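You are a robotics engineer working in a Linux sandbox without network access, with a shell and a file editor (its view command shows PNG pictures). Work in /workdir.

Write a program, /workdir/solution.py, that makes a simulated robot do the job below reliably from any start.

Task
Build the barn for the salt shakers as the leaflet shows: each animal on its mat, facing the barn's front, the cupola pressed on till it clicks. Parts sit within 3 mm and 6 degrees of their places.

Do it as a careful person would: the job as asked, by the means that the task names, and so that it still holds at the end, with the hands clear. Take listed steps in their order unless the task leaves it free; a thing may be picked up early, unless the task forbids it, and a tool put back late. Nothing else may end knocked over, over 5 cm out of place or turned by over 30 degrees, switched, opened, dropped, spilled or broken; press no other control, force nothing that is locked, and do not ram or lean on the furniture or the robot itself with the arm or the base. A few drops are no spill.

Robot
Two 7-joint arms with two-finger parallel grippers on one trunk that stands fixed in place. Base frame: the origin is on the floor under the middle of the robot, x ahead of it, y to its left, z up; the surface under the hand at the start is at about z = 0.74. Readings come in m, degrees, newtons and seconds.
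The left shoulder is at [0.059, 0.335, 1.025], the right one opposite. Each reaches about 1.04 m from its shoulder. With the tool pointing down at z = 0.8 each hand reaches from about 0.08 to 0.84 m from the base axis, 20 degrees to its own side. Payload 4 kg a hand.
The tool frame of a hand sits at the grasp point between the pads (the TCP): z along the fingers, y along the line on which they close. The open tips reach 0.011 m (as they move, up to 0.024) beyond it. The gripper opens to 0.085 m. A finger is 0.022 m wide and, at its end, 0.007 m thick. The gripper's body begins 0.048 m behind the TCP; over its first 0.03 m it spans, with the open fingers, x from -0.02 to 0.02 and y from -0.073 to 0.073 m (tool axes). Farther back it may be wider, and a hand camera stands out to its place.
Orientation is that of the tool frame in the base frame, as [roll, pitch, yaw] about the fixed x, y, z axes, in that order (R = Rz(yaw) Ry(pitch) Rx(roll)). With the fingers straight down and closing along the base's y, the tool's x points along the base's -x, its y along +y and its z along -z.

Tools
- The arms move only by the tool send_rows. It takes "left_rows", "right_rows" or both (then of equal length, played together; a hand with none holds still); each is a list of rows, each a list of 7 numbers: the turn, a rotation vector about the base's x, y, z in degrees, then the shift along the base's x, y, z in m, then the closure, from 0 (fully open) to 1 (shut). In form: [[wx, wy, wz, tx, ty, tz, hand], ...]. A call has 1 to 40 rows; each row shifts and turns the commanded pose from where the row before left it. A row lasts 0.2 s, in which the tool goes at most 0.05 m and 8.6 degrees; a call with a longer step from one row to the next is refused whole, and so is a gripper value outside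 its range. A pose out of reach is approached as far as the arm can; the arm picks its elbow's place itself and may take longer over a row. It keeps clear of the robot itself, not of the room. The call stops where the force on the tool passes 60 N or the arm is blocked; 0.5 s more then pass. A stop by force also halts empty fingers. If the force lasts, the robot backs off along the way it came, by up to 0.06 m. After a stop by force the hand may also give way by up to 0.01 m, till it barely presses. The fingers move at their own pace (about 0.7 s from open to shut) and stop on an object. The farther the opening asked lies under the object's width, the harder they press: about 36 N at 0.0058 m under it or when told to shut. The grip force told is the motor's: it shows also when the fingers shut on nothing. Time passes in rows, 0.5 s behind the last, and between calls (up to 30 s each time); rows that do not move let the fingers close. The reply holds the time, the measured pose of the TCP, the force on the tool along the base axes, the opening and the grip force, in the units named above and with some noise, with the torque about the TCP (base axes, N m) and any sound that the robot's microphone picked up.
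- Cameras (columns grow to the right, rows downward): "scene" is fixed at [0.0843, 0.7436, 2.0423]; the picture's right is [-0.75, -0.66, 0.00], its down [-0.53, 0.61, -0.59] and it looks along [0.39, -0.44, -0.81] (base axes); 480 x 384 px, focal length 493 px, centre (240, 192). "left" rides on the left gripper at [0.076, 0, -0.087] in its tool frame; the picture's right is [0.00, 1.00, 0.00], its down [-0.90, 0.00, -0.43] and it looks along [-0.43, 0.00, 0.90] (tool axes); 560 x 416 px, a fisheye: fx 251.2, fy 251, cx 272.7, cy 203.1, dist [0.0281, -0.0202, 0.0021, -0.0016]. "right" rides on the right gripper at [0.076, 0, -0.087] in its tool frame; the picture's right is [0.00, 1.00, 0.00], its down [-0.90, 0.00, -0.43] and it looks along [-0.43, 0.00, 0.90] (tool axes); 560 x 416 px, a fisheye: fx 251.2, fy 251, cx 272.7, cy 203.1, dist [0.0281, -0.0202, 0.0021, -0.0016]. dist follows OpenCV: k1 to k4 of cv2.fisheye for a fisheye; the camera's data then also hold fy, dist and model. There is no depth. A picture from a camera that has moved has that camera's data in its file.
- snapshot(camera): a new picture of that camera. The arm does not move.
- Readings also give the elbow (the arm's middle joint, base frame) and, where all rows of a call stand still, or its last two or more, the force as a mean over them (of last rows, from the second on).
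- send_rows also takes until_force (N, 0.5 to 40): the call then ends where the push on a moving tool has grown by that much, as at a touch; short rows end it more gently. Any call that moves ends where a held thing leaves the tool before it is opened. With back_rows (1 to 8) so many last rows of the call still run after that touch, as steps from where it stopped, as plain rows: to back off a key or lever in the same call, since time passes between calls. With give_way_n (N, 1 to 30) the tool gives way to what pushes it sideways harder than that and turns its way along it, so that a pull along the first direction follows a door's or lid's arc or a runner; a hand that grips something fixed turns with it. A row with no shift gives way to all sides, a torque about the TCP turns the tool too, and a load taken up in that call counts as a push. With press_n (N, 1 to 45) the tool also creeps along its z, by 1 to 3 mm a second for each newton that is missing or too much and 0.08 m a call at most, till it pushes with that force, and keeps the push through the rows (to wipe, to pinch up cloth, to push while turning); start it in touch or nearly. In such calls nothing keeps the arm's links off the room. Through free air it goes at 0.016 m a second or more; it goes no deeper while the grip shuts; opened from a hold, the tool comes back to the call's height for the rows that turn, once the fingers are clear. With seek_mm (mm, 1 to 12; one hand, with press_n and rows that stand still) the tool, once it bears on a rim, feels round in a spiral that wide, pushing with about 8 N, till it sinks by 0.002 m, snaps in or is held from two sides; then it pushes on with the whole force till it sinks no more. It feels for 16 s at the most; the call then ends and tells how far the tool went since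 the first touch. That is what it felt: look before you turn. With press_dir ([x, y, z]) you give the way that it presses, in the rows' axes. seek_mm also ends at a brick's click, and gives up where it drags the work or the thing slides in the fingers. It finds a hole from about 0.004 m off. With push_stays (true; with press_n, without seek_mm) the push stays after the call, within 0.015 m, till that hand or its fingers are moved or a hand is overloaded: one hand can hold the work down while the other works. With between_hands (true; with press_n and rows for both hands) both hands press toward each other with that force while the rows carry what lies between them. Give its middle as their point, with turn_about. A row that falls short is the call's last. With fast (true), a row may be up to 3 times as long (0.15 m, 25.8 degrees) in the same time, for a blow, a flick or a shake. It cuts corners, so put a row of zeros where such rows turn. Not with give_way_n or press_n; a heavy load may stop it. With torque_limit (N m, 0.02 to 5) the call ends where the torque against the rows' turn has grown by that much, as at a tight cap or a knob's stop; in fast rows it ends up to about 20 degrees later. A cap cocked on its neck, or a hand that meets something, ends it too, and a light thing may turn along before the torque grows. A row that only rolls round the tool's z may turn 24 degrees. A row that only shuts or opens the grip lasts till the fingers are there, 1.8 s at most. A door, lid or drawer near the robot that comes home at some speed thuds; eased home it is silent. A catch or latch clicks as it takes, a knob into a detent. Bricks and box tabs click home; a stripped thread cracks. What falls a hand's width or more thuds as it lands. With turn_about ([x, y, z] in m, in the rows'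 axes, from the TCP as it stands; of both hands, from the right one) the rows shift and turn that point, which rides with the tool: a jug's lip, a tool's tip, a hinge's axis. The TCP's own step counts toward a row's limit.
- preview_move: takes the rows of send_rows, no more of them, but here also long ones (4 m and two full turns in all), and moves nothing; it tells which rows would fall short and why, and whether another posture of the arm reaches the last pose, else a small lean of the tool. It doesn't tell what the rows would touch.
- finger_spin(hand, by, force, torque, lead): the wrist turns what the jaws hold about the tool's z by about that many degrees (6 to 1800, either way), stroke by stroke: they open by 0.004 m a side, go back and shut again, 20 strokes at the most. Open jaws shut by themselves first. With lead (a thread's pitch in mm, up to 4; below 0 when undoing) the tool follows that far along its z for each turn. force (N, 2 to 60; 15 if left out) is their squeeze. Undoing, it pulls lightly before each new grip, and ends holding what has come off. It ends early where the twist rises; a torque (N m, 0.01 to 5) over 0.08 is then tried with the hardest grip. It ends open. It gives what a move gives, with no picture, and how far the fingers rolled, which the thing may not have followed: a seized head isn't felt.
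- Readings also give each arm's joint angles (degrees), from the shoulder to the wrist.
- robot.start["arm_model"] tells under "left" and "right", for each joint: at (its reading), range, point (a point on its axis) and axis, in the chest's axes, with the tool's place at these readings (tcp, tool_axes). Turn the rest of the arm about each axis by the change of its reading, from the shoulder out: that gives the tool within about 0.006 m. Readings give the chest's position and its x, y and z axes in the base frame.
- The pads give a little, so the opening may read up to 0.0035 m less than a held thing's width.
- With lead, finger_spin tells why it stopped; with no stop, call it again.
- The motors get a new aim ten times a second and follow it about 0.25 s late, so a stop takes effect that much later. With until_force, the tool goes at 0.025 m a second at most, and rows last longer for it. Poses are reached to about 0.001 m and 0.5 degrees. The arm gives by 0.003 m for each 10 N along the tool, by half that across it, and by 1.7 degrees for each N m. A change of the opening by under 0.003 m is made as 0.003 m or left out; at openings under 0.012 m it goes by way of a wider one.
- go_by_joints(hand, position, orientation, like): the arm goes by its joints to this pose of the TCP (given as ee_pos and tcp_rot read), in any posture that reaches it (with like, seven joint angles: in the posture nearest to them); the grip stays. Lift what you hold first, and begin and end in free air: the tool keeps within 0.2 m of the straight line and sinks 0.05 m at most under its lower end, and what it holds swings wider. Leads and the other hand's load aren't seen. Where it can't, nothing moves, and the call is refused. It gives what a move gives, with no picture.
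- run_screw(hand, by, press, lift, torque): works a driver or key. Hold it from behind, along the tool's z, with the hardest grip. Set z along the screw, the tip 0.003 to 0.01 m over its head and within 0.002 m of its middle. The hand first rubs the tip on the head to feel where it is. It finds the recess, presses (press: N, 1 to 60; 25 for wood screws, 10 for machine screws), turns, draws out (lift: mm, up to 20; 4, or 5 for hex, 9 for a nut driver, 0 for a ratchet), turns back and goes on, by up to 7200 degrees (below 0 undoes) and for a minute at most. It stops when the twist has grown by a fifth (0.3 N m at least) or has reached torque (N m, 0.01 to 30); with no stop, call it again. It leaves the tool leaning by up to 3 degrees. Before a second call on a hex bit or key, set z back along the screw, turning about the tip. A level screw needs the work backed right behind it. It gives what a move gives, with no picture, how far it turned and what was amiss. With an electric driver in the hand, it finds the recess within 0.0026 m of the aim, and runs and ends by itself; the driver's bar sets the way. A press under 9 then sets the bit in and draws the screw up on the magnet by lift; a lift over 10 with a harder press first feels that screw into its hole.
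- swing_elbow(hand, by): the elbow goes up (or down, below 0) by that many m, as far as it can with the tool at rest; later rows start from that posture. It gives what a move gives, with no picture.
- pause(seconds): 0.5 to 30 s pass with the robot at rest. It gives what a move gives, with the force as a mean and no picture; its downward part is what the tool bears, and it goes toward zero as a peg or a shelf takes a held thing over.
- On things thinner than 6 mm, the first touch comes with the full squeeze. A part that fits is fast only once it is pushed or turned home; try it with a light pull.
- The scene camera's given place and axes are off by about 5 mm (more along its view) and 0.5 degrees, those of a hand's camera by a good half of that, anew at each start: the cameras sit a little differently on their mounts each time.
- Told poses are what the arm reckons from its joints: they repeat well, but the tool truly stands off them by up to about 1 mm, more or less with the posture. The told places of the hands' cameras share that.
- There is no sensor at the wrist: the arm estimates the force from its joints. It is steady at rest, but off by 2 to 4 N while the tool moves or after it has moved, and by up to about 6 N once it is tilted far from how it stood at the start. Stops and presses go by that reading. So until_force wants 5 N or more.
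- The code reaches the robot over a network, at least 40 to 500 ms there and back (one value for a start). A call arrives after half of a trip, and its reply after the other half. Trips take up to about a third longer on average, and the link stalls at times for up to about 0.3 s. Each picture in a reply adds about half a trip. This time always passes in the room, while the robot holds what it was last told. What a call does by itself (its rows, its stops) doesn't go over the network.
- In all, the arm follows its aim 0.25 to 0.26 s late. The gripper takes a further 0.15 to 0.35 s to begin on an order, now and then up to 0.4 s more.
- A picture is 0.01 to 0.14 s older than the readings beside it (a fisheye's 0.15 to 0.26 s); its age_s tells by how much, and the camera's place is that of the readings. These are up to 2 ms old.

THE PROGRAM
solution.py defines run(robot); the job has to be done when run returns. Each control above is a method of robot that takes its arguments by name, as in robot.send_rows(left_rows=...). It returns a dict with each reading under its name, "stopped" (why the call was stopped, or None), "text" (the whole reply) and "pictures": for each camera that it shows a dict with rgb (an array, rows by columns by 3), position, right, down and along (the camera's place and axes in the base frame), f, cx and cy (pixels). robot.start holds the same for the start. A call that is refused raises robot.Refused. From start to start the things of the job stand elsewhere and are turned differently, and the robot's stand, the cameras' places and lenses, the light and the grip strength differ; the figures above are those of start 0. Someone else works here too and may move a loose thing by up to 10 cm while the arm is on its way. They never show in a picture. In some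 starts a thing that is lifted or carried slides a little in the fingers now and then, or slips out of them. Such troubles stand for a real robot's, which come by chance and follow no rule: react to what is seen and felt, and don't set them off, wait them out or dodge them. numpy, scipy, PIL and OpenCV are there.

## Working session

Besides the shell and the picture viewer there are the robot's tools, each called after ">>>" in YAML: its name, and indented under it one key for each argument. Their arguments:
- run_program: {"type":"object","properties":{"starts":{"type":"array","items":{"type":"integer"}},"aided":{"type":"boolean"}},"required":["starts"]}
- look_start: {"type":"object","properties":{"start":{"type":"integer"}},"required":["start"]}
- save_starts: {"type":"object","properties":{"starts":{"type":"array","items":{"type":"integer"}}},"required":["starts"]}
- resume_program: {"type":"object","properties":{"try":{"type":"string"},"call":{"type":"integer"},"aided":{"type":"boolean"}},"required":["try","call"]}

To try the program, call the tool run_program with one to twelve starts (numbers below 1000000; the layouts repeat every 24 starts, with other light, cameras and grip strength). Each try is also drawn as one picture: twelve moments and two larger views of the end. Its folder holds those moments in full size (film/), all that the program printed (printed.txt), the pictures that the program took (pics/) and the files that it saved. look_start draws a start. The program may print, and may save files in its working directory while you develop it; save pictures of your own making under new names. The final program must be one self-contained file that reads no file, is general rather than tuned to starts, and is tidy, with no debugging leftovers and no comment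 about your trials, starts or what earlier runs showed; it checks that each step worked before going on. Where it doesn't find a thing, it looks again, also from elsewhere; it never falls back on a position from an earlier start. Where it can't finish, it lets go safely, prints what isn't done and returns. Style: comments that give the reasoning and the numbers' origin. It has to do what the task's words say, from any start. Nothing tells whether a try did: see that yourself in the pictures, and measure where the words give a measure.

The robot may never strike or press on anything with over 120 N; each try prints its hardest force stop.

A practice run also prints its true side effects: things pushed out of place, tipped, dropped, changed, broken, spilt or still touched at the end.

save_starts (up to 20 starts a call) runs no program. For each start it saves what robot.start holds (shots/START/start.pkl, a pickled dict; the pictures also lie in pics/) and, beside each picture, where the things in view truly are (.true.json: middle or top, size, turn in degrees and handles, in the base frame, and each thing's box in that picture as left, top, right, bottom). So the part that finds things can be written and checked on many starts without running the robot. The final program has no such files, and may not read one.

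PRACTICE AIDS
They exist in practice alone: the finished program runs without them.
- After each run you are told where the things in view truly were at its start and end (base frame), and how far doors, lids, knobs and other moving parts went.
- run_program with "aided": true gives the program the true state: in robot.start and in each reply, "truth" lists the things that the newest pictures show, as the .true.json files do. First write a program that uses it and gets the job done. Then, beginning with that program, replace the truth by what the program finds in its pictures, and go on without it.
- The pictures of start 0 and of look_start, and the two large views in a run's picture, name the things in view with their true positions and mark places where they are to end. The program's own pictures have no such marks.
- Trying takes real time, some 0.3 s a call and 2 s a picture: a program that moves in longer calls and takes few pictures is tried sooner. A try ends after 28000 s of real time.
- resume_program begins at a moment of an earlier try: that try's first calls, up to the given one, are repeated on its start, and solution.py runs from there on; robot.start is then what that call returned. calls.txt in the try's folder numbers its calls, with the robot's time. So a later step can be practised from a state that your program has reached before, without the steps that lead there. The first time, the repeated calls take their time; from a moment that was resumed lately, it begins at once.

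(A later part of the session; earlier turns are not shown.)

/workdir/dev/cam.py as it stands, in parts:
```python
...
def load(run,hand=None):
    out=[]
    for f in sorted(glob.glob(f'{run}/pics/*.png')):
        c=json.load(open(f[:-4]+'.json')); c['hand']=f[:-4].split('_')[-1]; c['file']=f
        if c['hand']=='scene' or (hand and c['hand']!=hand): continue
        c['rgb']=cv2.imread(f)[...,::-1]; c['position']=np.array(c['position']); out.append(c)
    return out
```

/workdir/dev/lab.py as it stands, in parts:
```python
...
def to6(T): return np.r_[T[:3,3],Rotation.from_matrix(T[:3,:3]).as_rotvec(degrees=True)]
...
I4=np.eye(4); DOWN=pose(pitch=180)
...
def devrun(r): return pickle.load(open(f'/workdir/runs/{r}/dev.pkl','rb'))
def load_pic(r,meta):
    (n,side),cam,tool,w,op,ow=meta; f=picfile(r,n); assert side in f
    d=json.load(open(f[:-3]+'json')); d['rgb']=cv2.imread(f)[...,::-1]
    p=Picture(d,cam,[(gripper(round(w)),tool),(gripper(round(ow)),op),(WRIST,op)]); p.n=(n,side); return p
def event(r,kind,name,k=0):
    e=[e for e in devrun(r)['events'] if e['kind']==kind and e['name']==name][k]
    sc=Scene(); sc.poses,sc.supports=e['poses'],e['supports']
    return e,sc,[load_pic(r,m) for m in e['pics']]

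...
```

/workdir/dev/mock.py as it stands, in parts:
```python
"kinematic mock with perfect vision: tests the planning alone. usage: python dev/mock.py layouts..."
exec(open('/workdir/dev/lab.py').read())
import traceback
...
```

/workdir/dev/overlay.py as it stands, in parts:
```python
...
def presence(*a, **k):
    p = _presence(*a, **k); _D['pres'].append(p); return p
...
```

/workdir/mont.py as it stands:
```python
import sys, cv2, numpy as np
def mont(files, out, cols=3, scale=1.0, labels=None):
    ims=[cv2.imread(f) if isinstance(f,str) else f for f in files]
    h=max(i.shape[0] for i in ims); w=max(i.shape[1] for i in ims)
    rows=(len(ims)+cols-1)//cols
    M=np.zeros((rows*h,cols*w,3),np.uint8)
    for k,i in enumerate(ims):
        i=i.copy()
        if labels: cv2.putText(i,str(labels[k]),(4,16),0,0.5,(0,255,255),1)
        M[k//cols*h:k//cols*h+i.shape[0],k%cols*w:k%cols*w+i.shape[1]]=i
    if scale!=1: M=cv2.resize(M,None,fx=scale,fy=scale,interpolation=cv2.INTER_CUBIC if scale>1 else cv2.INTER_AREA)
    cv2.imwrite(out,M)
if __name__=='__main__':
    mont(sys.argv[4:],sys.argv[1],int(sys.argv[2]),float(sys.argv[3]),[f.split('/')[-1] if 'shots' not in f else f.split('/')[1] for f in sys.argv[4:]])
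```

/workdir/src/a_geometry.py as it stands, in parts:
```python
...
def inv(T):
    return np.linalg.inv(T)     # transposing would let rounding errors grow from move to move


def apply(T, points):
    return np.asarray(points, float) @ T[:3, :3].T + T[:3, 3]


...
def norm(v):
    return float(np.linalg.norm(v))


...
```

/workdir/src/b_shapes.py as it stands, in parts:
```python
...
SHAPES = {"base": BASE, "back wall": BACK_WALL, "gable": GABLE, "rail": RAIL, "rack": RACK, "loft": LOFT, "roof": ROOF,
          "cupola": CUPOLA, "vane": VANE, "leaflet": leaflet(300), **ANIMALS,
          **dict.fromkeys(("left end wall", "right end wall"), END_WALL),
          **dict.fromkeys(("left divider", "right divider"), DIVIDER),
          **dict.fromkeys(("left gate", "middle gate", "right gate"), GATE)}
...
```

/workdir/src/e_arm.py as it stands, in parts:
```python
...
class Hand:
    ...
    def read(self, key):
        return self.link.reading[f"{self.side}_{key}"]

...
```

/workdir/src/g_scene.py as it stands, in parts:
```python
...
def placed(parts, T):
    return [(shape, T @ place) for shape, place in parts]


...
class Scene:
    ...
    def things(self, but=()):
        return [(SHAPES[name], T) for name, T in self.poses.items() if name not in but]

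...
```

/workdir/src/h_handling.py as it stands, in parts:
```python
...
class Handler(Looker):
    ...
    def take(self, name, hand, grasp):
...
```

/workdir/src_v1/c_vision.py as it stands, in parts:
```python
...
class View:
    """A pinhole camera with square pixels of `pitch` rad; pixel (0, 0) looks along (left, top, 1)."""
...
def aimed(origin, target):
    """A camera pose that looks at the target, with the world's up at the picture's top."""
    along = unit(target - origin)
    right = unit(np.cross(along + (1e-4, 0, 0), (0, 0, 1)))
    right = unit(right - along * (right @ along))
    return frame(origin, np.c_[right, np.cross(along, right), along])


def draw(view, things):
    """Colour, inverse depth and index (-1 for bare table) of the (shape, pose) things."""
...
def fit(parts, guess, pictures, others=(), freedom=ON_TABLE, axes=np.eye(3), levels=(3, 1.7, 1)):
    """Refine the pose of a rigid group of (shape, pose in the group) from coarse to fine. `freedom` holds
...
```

```bash
cd /workdir && for s in 15 4 33; do echo == $s; grep -a " measure \|GRIP" runs/019_start$s/log.txt | grep -a "rel \[" | awk '{k=$4$5; if (k==p) print; p=k}' | sed 's/views//; s/shift \[[^]]*\]//' | cut -c1-110; done; grep -a -B3 -A8 "===== click_on" runs/019_start15/log.txt | cut -c1-200 | tail -9;  grep -a "press_n" runs/019_start{15,4,33}/log.txt | cut -c10-260
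```

```text
== 15
  44  131.4 measure back wall  [44, 43] p0.91  rel [-0.1  0.1  0.2  0.2  0.1 -0.1]
  65  181.4 measure right end wall  [65, 64] p0.93  rel [   0.5    0.8   -0.1   -0.     0.2 -179.9]
  87  239.3 measure left end wall  [87, 86] p0.93  rel [ 0.5 -0.6 -0.3 -0.2  0.1  0. ]
 127  346.0 measure cow  [127, 126] p0.74  rel [-1.2 -1.   0.5 -0.  -0.7  0.9]
 148  397.3 measure pig  [148, 147] p0.78  rel [ 0.6 -0.6 -0.1 -0.2  0.   1.1]
 170  453.3 measure rabbit  [170, 169] p0.72  rel [-0.4  0.1 -0.7 -0.3  0.3  0.1]
 193  509.8 measure right divider  [193, 192] p0.81  rel [   0.5    0.3    0.2    0.4    0.3 -179.9]
 213  555.8 measure left divider  [213, 212] p0.84  rel [ -0.1   1.   -0.    0.4  -0.7 180. ]
 234  604.8 measure right gate  [234, 233] p0.79  rel [ 0.2  0.7 -0.1 -0.1  0.  -0.2]
 255  652.8 measure middle gate  [255, 254] p0.85  rel [-0.3  0.2 -0.3 -0.4  0.   0.3]
 277  703.6 measure left gate  [277, 276] p0.84  rel [ 0.2  0.4 -0.  -0.   0.1  0.3]
 305  777.9 measure loft  [305, 304] p0.90  rel [ -0.6  -0.6  -0.9   0.3   0.4 179.8]
 327  826.0 measure gable  [327, 326] p0.86  rel [-0.1  0.3  0.5 -0.1 -0.  -0. ]
 348  877.0 measure hen  [348, 347] p0.66  rel [ 0.4 -0.4 -0.1  0.8 -0.   0.3]
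 368  924.3 measure owl  [368, 367] p0.70  rel [-0.6 -0.6  0.1  0.1 -0.3 -1.6]
 388  969.6 measure rail  [388, 387] p0.85  rel [ 0.2 -1.  -0.5 -1.9  0.1 -0.1]
 413 1030.3 measure roof  [413, 412] p0.90  rel [  -0.2   -0.3   -0.9   -0.1   -0.2 -179.8]
 436 1080.1 measure cupola  [436, 435] p0.87  rel [   0.2    0.8    1.7   -0.1    0.5 -138.6]
 482 1204.0 measure vane  [482, 481] p0.83  rel [ 1.   0.1  0.2 -0.1  0.1 -0.1]
== 4
 180  500.5 measure back wall  [180, 179] p0.91  rel [-0.5  0.7  0.5  0.5  0.1 -0.1]
 202  555.7 measure right end wall  [202, 201] p0.93  rel [  0.1  -0.2  -0.   -0.    0.  179.9]
 224  615.0 measure left end wall  [224, 223] p0.91  rel [ 0.1 -0.6 -0.2  0.  -0.1 -0.8]
 245  665.0 measure cow  [245, 244] p0.76  rel [ 1.1 -1.1  0.5 -0.1  0.1 -1. ]
 266  714.9 measure pig  [266, 265] p0.77  rel [ 0.3 -0.7  0.4  0.9  0.5  0.3]
 288  771.0 measure rabbit  [288, 287] p0.73  rel [-0.6  1.  -0.7 -1.1  0.5  0.7]
 331  896.3 measure right divider  [331, 330] p0.84  rel [ 0.6  0.9  0.1  0.5  0.2 -0.2]
 369 1004.4 measure left divider  [369, 368] p0.87  rel [  -0.6   -0.1   -0.1    0.5    0.3 -179.9]
 393 1071.2 measure right gate  [393, 392] p0.80  rel [-0.9  0.  -0.1 -0.5 -0.2  0.2]
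 416 1134.0 measure middle gate  [416, 415] p0.85  rel [-0.1  0.8 -0.4 -0.1 -0.1 -0.2]
 437 1188.6 measure left gate  [437, 436] p0.85  rel [-0.2  0.1 -0.2 -0.4 -0.1  0. ]
 466 1274.5 measure loft  [466, 465] p0.90  rel [  0.2   0.2  -0.5   0.2  -0.3 179.8]
 526 1451.2 measure gable  [526, 525] p0.87  rel [0.3 0.6 0.5 0.2 0.  0.1]
 547 1506.5 measure hen  [547, 546] p0.66  rel [ 1.9 -0.9  0.2  0.8 -0.3  1.9]
 562 1548.3 measure hen  [562, 561] p0.60  rel [-2.1 -0.4 24.9 -0.5  0.1 -1.3]
 571 1565.5 measure hen  [571, 570] p0.70  rel [-0.3  0.5 -0.3  0.9  0.4 -0.5]
 592 1616.3 measure owl  [592, 591] p0.72  rel [ 0.1  0.   0.3  0.6 -0.2 -0.5]
 613 1670.7 measure rail  [613, 612] p0.86  rel [-0.1 -0.3 -0.3 -1.3 -0.1  0.1]
 640 1747.2 measure roof  [640, 639] p0.89  rel [  -0.2    0.1   -0.9   -0.     0.2 -179.9]
 661 1796.2 measure cupola  [661, 660] p0.80  rel [-0.1  0.5  1.5  0.7  0.5 39.7]
 710 1936.0 measure vane  [710, 709] p0.83  rel [ 0.4  0.3  0.5 -0.1  0.4  0.1]
== 33
 146  370.8 measure back wall  [146, 145] p0.86  rel [ 0.   0.  -0.1 -0.1 -0.1  0.3]
 168  421.2 measure right end wall  [168, 167] p0.94  rel [ 0.6  0.4 -0.1  0.3 -0.2  0. ]
 189  471.5 measure left end wall  [189, 188] p0.93  rel [  0.5   0.5  -0.5  -0.2  -0.4 179.6]
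 209  519.5 measure cow  [209, 208] p0.80  rel [ 0.3 -1.2  0.2 -0.   0.2 -2. ]
 225  565.2 measure pig  [225, 224] p0.69  rel [ 0.8 -0.7 25.5  0.1  0.1 -0.1]
 232  576.5 measure pig  [232, 231] p0.76  rel [ 0.5 -0.7  0.5  0.4  0.3  0.5]
 255  633.7 measure rabbit  [255, 254] p0.75  rel [ 0.1 -0.4 -1.  -0.6 -0.1  1.5]
 293  731.3 measure right divider  [293, 292] p0.80  rel [ 0.3  0.5  0.3  0.1 -0.5 -0.2]
 349  884.6 measure left divider  [349, 348] p0.83  rel [ 0.4  0.4 -0.3  0.3 -0.4  0.1]
 372  946.1 measure right gate  [372, 371] p0.85  rel [ 0.1 -0.7 -0.1 -0.3 -0.2  0.1]
 393 1001.5 measure middle gate  [393, 392] p0.85  rel [-0.1  0.1 -0.6 -0.  -0.4 -0.5]
 414 1055.3 measure left gate  [414, 413] p0.82  rel [-0.3  0.4 -0.3  0.5  0.3 -0.5]
 444 1150.8 measure loft  [444, 443] p0.88  rel [-0.1  0.3 26.5  0.2 -0.1 -0.2]
 451 1162.2 measure loft  [451, 450] p0.88  rel [ 0.3  0.1 -0.6  0.1  0.1 -0.1]
 471 1207.6 measure gable  [471, 470] p0.89  rel [-0.2 -0.   0.6  0.1 -0.1  0.2]
 495 1269.1 measure hen  [495, 494] p0.63  rel [ 0.4 -0.7 -0.1  0.7 -0.2  0.1]
 519 1336.2 measure owl  [519, 518] p0.68  rel [-0.1  1.1 -0.2 -0.6 -0.1 -0.1]
 540 1386.2 measure rail  [540, 539] p0.89  rel [ 0.6 -0.8 -0.5 -0.8 -0.2 -0.1]
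 566 1457.2 measure roof  [566, 565] p0.88  rel [  -0.7    0.4   -1.4   -0.1    0.1 -179.8]
 587 1504.7 measure cupola  [587, 586] p0.88  rel [-0.3  0.2  1.4  0.6  0.8  1.6]
 632 1622.5 measure vane  [632, 631] p0.89  rel [-0.   0.4  0.3  0.6  0.3 -0.2]
 436 1080.1 ===== click_on
 437 1086.8    . l 23  [ 369.6  489.4 1109.5] F [ 0.2  1.1 -1.7] w85.1 q [-24   4   4  90   0  85  58] 
 438 1089.9    . r 12  [ 568.8  -42.5 1086.1] F [0.8 0.9 1.4] w0.0 q [ 40  35  26  52 -16  89 -80] 
 439 1091.3    . r 4  [ 567.8  -42.  1084.4] F [1.  0.2 2.1] w0.0 q [ 41  35  26  53 -15  88 -81] 
 440 1091.3 refit base True p0.87 moved [-0.   0.7  0.  -0.2] at [560.4 -44.8 760.  -83.9]
 440 1091.3 shows cupola True p0.90
 441 1093.8    . r 7  [ 568.2  -41.8 1069.6] F [-0.4 -1.2 -0.2] w0.0 q [ 41  35  26  56 -15  86 -80] 
 442 1096.0    . r 8 {'until_force': 7} [ 568.4  -41.9 1060. ] F [-0.4  0.   6. ] w0.0 q [ 42  35  26  58 -15  84 -80] 
 443 1099.7    . r 15 {'press_n': 30} [ 569.4  -41.6 1058.7] F [-1.1 -1.8 29.6] w0.0 q [ 42  34  26  60 -15  82 -80] heard: snap
start15/log.txt: 443 1099.7    . r 15 {'press_n': 30} [ 569.4  -41.6 1058.7] F [-1.1 -1.8 29.6] w0.0 q [ 42  34  26  60 -15  82 -80] heard: snap
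start4/log.txt: 667 1813.6    . r 15 {'press_n': 30} [ 598.5  -56.2 1059. ] F [-4.7  0.2 31.6] w0.0 q [ 61  48  80  62 -49  88  91] heard: snap
start33/log.txt: 438 1142.8    . r 15 {'press_n': 12, 'seek_mm': 3} [532.6  10.2 899. ] F [-1.9  0.8  8.4] w10.0 q [ 27  46 -19  67  15  70 135] the right tool went since the first touch: [-0.0014, 0.0023, -0.0002]
start33/log.txt: 593 1522.8    . l 15 {'press_n': 30} [ 538.7    2.3 1058.8] F [-1.5  2.7 30.5] w0.0 q [ 35  33   5  60  -6  81 -61] heard: snap
```

```bash
cd /workdir && sed -n 155,168p dev/lab.py; cat > t.py <<'EOF'
exec(open('dev/lab.py').read())
def ev(r,n,kind):
    E=[e for e in devrun(r)['events'] if e['n']==n and e['kind']==kind]; e=E[0]
    k=[x for x in devrun(r)['events'] if x['kind']==kind and x['name']==e['name']]
    return event(r,kind,e['name'],[x['n'] for x in k].index(n))
ims=[]
for r,n,name in (('019_start15',94,'cow'),('019_start4',29,'cow'),('019_start10',29,'pig'),('019_start4',296,'right divider'),('019_start4',338,'left divider'),('019_start33',317,'left divider')):
    e,S,P=ev(r,n,'refit'); p=P[0]; T=S.poses[name]; th=[(SHAPES[name],T)]
    c=apply(T,SHAPES[name].middle); v=View(aimed(p.camera[:3,3],c),1/200,-105/200,-105/200,210,210)
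    ims.append(np.vstack([v.take(p)[0]*1.3,draw(v,S.things()+p.riders)[0]]))
cv2.imwrite('v/a.png',np.uint8(np.clip(np.hstack(ims)[...,::-1],0,255)))
EOF
python t.py
```

```text
def devrun(r): return pickle.load(open(f'/workdir/runs/{r}/dev.pkl','rb'))
def load_pic(r,meta):
    (n,side),cam,tool,w,op,ow=meta; f=picfile(r,n); assert side in f
    d=json.load(open(f[:-3]+'json')); d['rgb']=cv2.imread(f)[...,::-1]
    p=Picture(d,cam,[(gripper(round(w)),tool),(gripper(round(ow)),op),(WRIST,op)]); p.n=(n,side); return p
def event(r,kind,name,k=0):
    e=[e for e in devrun(r)['events'] if e['kind']==kind and e['name']==name][k]
    sc=Scene(); sc.poses,sc.supports=e['poses'],e['supports']
    return e,sc,[load_pic(r,m) for m in e['pics']]

def picfile(r,n):
    calls=[int(l.split()[0]) for l in open(f'/workdir/runs/{r}/calls.txt') if 'snapshot' in l]
    fs=sorted((f for f in glob.glob(f'/workdir/runs/{r}/pics/*.png') if '/000_' not in f),key=lambda f:int(os.path.basename(f).split('_')[0]))
    return dict(zip(calls[::-1],fs[::-1]))[n]
```

View /workdir/v/a.png

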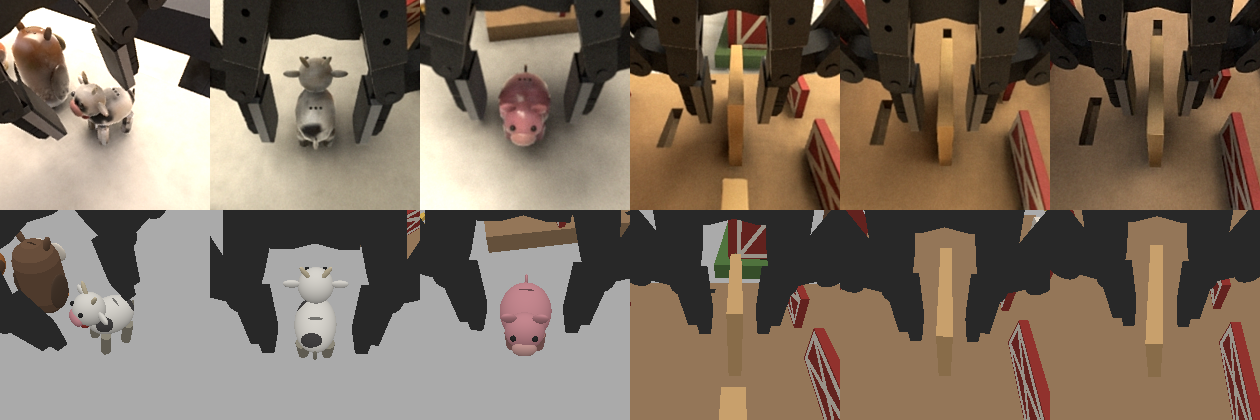

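```bash
cd /workdir && cat >> dev/lab.py <<'EOF'
def ev(r,n,kind,k=0):
    e=[e for e in devrun(r)['events'] if e['n']==n and e['kind']==kind][k]
    sc=Scene(); sc.poses,sc.supports=e['poses'],e['supports']
    return e,sc,[load_pic(r,m) for m in e['pics']]
def pairs(P,things,c,half=50,n=210,gain=1.3):
    ims=[]
    for p in P:
        f=n/2/half*norm(c-p.camera[:3,3]); v=View(aimed(p.camera[:3,3],c),1/f,-n/2/f,-n/2/f,n,n)
        ims.append(np.vstack([v.take(p)[0]*gain,draw(v,things+p.riders)[0]]))
    return np.uint8(np.clip(np.hstack(ims)[...,::-1],0,255))
EOF
cat > t.py <<'EOF'
exec(open('dev/lab.py').read())
ims=[]
for r,n in (('019_start10',55),('019_start33',610)):
    e,S,P=ev(r,n,'guess'); name=e['name']; T=e['T']; th=[(SHAPES[name],I4)]
    f=fit(th,T,P,S.things(),(4,4,4,4,4,4),levels=(5,3,1.7,1)); print(to6(inv(T)@f.pose),f.score,presence(placed(th,f.pose),P,S.things()),[presence(placed(th,f.pose),[p],S.things()) for p in P])
    ims.append(pairs(P,S.things()+placed(th,f.pose),apply(T,SHAPES[name].middle),n=280))
cv2.imwrite('v/a.png',np.hstack(ims))
EOF
python t.py; cat > dev/pres.py <<'EOF'
"lowest presences by situation"
import sys,re,glob,collections
D=collections.defaultdict(list)
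for r in sys.argv[1:]:
  for d in sorted(glob.glob(f'/workdir/runs/{r}*')):
    ph='-'
    for l in open(d+'/log.txt'):
        if '   . ' in l: continue
        t=l[12:]
        if t.startswith('plan'): ph='approach'
        if t.startswith('GRIP'): ph='preclose'
        if t.startswith('lower'): ph='placed'
        if 'RECOVER' in t: ph='recover'
        m=re.match(r'(refit|shows|measure) (.*?) (True|False|views).*?p(-?\d\.\d\d)',t)
        if m:
            if m[1]=='measure' and ph=='preclose': ph='held'
            D[ph,m[1],m[2].replace('left ','').replace('right ','').replace('middle ','')].append(float(m[4]))
for ph in ('approach','preclose','held','placed'):
    print(ph,'; '.join('%s %s %s'%(k[1][0],k[2],' '.join('%.2f'%x for x in sorted(v)[:2])) for k,v in sorted(D.items(),key=lambda i:min(i[1])) if k[0]==ph and min(v)<.66))
EOF
python dev/pres.py 019_start15 019_start4 019_start33
```

```text
[ 1.16 -0.41 -0.44 -0.24  0.17  0.65] 0.2690239 0.28683536704604484 [np.float64(0.2486821508272919), np.float64(0.46796327490771916)]
[-0.34  0.92 -1.02 -1.19  2.43 -0.08] 0.49382067 0.3951960746609069 [np.float64(0.4046237829595524), np.float64(0.332778141977043)]
approach r cow 0.51 0.57; r owl 0.56 0.56; r pig 0.62 0.69; s back wall 0.64 0.72
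preclose s divider 0.09 0.17; r cow 0.27 0.35; r pig 0.45 0.51; r owl 0.57 0.59; s gate 0.65 0.68; r hen 0.65 0.65
held m vane 0.38 0.38; m hen 0.43 0.57; m cow 0.46 0.48; m pig 0.55 0.68; m owl 0.63 0.67
placed m hen 0.63 0.66; r cow 0.65 0.70; r owl 0.65 0.80
```

View /workdir/v/a.png

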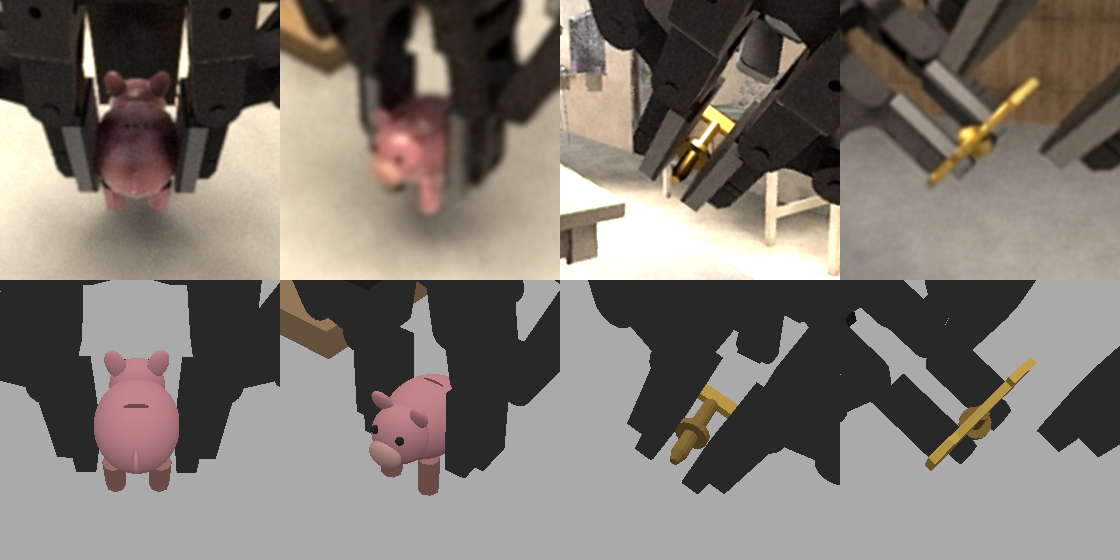

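```bash
cd /workdir && awk '($1>=132 && $1<=160) || ($1>=473 && $1<=505)' runs/019_start4/log.txt | sed 's/ q \[[^]]*\]//' | cut -c1-200; cat > dev/trace.py <<'EOF'
"python dev/trace.py RUN from to : things that truly moved"
import pickle,sys,numpy as np
d=pickle.load(open(f'/workdir/runs/{sys.argv[1]}/dev.pkl','rb'))['truth']; a,b=map(int,sys.argv[2:4]); out=[]
for k,v in d.items():
    seen=[]
    for n,c,y in v:
        if not any(np.abs(c-s).max()<1.5 and abs(y-t)<3 for s,t in seen):
            if a<=n<=b and seen: out.append((n,k,c,y))
            seen.append((c,y))
for o in sorted(out,key=lambda o:o[0]): print(*o)
EOF
python dev/trace.py 019_start4 144 150;  python dev/trace.py 019_start4 474 500
```

```text
 132  378.3 refit base True p0.92 moved [ 0.2 -0.4  0.  -0. ] at [699.9 -39.6 760.  160.2]
 133  380.6    . r 4  [699.6 -41.1 776.7] F [ 0.3  1.1 -2.6] w76.4 
 134  382.2    . r 4  [700.1 -39.  777.7] F [-0.9 -0.9 -2.2] w76.4 
 135  384.6    . r 8 {'until_force': 7} [700.6 -39.  769.5] F [-0.9  0.1  4.6] w76.8 
 136  385.6    . r 1  [700.6 -39.  769.6] F [-0.5  0.2  3.5] w76.8 
 137  387.4    . r 1  [700.  -38.7 770.3] F [-4.9 -1.4  4.3] w74.0 
 138  389.2    . r 5 {'until_force': 20} [700.  -39.8 781.2] F [-0.5  0.  -9.2] w74.0 
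 139  396.0    . r 30  [588.8 -54.9 881.9] F [-0.9 -0.6 -4.9] w74.0 
 140  400.6    . r 19 {'until_force': 7} [588.5 -55.9 795.5] F [-2.  -1.6 -6.8] w74.0 
 141  405.4    . l 19  [422.2  -7.7 944.1] F [ 0.9 -0.9  1.3] w84.8 
 143  405.4 measure base views [143, 142] p0.81 shift [ 0.6 -0.5 -0.4  0.2 -0.1  0.1] rel 
 144  408.9    . r 4  [589.2 -55.1 795.9] F [-1.8 -0.9 -6.3] w74.0 
 145  411.5    . r 12 {'until_force': 8} [590.6 -50.  784.7] F [ 1.  -3.2  5. ] w34.4 stopped in row 9 (right hand): the held thing left the tool; the commanded pose is now the measured one
 146  413.3    . r pause  [590.3 -49.6 785.6] F [ 0.5 -0.6  4.2] w0.0 
 146  413.3 !! lower the base has slipped out of the fingers
 146  413.3 !! lay_base the base has slipped out of the fingers
 146  413.3 !!!!! RECOVER base the base has slipped out of the fingers
 147  415.1    . r pause  [590.3 -49.7 785.6] F [ 0.6 -0.6  4. ] w0.0 
 148  419.6    . l 19  [ 369.9  490.5 1109.5] F [ 0.  -1.4 -0.2] w84.8 
 149  420.8    . r 5  [589.1 -52.  809. ] F [-0.2 -0.3 -1.6] w0.0 stopped in row 3 (right hand): the held thing left the tool; the commanded pose is now the measured one
 150  422.6    . r pause  [589.3 -51.6 808.6] F [ 0.3 -0.7 -1.7] w0.0 
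 151  427.4    . r 20  [ 369.5 -490.7 1110. ] F [-0.9  0.7 -2.1] w85.2 
 152  431.8    . r 18  [561.6 -65.8 934.5] F [-3.2 -0.8 -2.3] w85.2 
 154  437.1    . r 20  [ 477.  -143.   888.7] F [-0.6  2.8 -2.1] w85.2 
 155  438.7    . r 4  [ 476.2 -143.6  889.6] F [-1.1  3.3 -2. ] w85.2 
 157  444.3    . r 22  [ 370.2 -489.9 1108.7] F [-0.6 -0.3 -3.8] w85.2 
 158  449.2    . l 20  [641.8  64.7 893.1] F [ 0.5 -0.6  0.6] w84.8 
 159  450.8    . l 4  [641.2  63.7 894.9] F [ 1.1 -0.6  1. ] w84.8 
 160  450.8 shows pig True p0.70
 160  450.8 search base ([],) p0.92 (array([591.4, -55.8, 760. , -80.5]), array([0., 0., 1.])) cpu 1
 160  450.8 ===== lay_base
 160  450.8 ===== back wall
 160  450.8 plan back wall ('0.5', 'left', None) cpu 0
 473 1293.4 refit rack True p0.72 moved [-0.8 -0.2  0.   0.1] at [591.8 270.1 756.  -77.7]
 473 1293.4 shows gable True p0.73
 474 1295.7    . l 1  [665.9 289.  852.1] F [-0.7  0.   0.6] w6.0 
 475 1297.5    . l 5 {'until_force': 20} [666.5 289.8 868.5] F [-0.7 -1.  -0.2] w6.0 
 476 1301.8    . l 27  [ 656.7  186.  1043.8] F [ 0.1 -0.9  0. ] w0.0 heard: thud | stopped in row 18 (left hand): the held thing left the tool; the commanded pose is now the measured one
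 477 1303.6    . r pause  [ 370.1 -490.1 1110.2] F [-0.8  0.2 -2. ] w85.2 
 477 1303.6 !! fit_in the gable has slipped out of the fingers
 477 1303.6 !!!!! RECOVER gable the gable has slipped out of the fingers
 478 1305.4    . r pause  [ 370.1 -490.1 1110.2] F [-0.9  0.1 -2.1] w85.2 
 479 1312.0    . l 29  [ 370.   489.7 1110.8] F [-0.1 -0.3 -1.7] w84.8 
 480 1318.4    . l 27  [762.8 276.9 902.6] F [1.1 0.5 1.2] w84.8 
 482 1327.8    . l 39  [511.4 195.5 902.5] F [-1.   0.4  1.8] w84.8 
 484 1332.0    . l 15  [ 369.1  489.5 1111.4] F [-0.2  0.2  1. ] w84.8 
 485 1333.5    . l 4  [ 370.   489.9 1110.3] F [-0.1  0.1 -0.5] w84.8 
 486 1339.7    . r 26  [738.6  24.4 839.8] F [-1.2  0.3 -1.3] w85.2 
 487 1339.7 shows back wall True p0.84
 487 1339.7 shows left end wall True p0.93
 487 1339.7 shows loft True p0.91
 487 1339.7 search gable ((1,), []) p0.91 (array([648.8, 272.2, 758.3, -77.3]), array([0., 1., 0.])) cpu 6
 487 1339.7 ===== gable
 487 1339.7 plan gable ('2.1', 'left', array([ 583.4, -310. ,  870.1])) cpu 1
 488 1353.9    . r 27  [ 370.  -490.5 1110.6] F [-1.7  1.3 -1.3] w85.2 
 489 1358.1    . l 17  [647.1 220.4 853.7] F [-0.4 -0.1  2.2] w43.6 
 490 1358.1 refit gable True p0.88 moved [-0.8  0.  -0.4 -0. ] at [649.  273.  758.3 -77.3]
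 490 1358.1 GRIP gable left tip [ 50.   -0.3 -18.5] w 30.0 lean 20 open 44 margin 6.7
 491 1360.2    . l 4  [647.8 220.9 853.7] F [-0.8  0.5  0.6] w43.6 
 492 1364.0    . l 15 {'until_force': 7} [669.8 225.1 788.1] F [-0.7  0.3  1.6] w43.6 
 493 1364.0 refit gable True p0.81 moved [ 0.2 -0.   0.   0. ] at [649.1 272.8 758.3 -77.3]
 494 1366.1    . l 4  [669.8 225.1 788.3] F [-0.6 -0.1  1.6] w43.6 
 495 1368.7    . l 8 {'until_force': 7} [669.5 225.2 780.3] F [-1.3  0.7  1.3] w44.0 stopped in row 8 (left hand): the force on the tool changed by as much as was asked; the commanded pose now lies on
 496 1369.6    . l 1  [669.7 224.9 782.2] F [-1.1  0.2  0.2] w43.6 
 497 1371.0    . l 1  [670.1 224.9 782.3] F [0.5 0.  2.1] w30.0 
 498 1372.8    . l 5 {'until_force': 20} [669.8 225.3 798. ] F [-0.9  0.5  0.1] w30.0 
 499 1380.6    . l 35  [ 626.5 -298.9 1022.7] F [0.2 0.  3.1] w30.0 
 500 1382.2    . l 4  [ 626.4 -296.2 1023.8] F [1.  0.8 2.3] w30.0 
 501 1387.9    . l 25 {'until_force': 7} [ 627.4 -296.2  906.1] F [1.2 0.2 3.4] w30.0 
 502 1395.9    . r 36  [ 507.2 -404.3  986.3] F [-0.6  0.  -1.9] w26.4 
 503 1397.5    . r 4  [ 508.6 -402.3  982.9] F [-0.4 -0.4 -1.1] w26.4 
 505 1397.5 measure gable views [504, 505] p0.90 shift [ 2.1 -0.5  0.8 -0.1 -0.8 -0.1] rel 
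 505 1397.5 GRIP gable right tip [-1.8  0.  72.2] w 6.0 lean 43 open 26 margin 8.0
145 barn base [591. -55. 750.] -80.0
475 barn gable [667. 287. 822.] -78.0
476 barn gable [600. 263. 759.] -77.0
497 barn gable [601. 261. 759.] -78.0
498 barn gable [600. 261. 775.] -78.0
499 barn gable [ 555. -338. 1018.] -17.0
500 barn gable [ 555. -336. 1019.] -16.0
```

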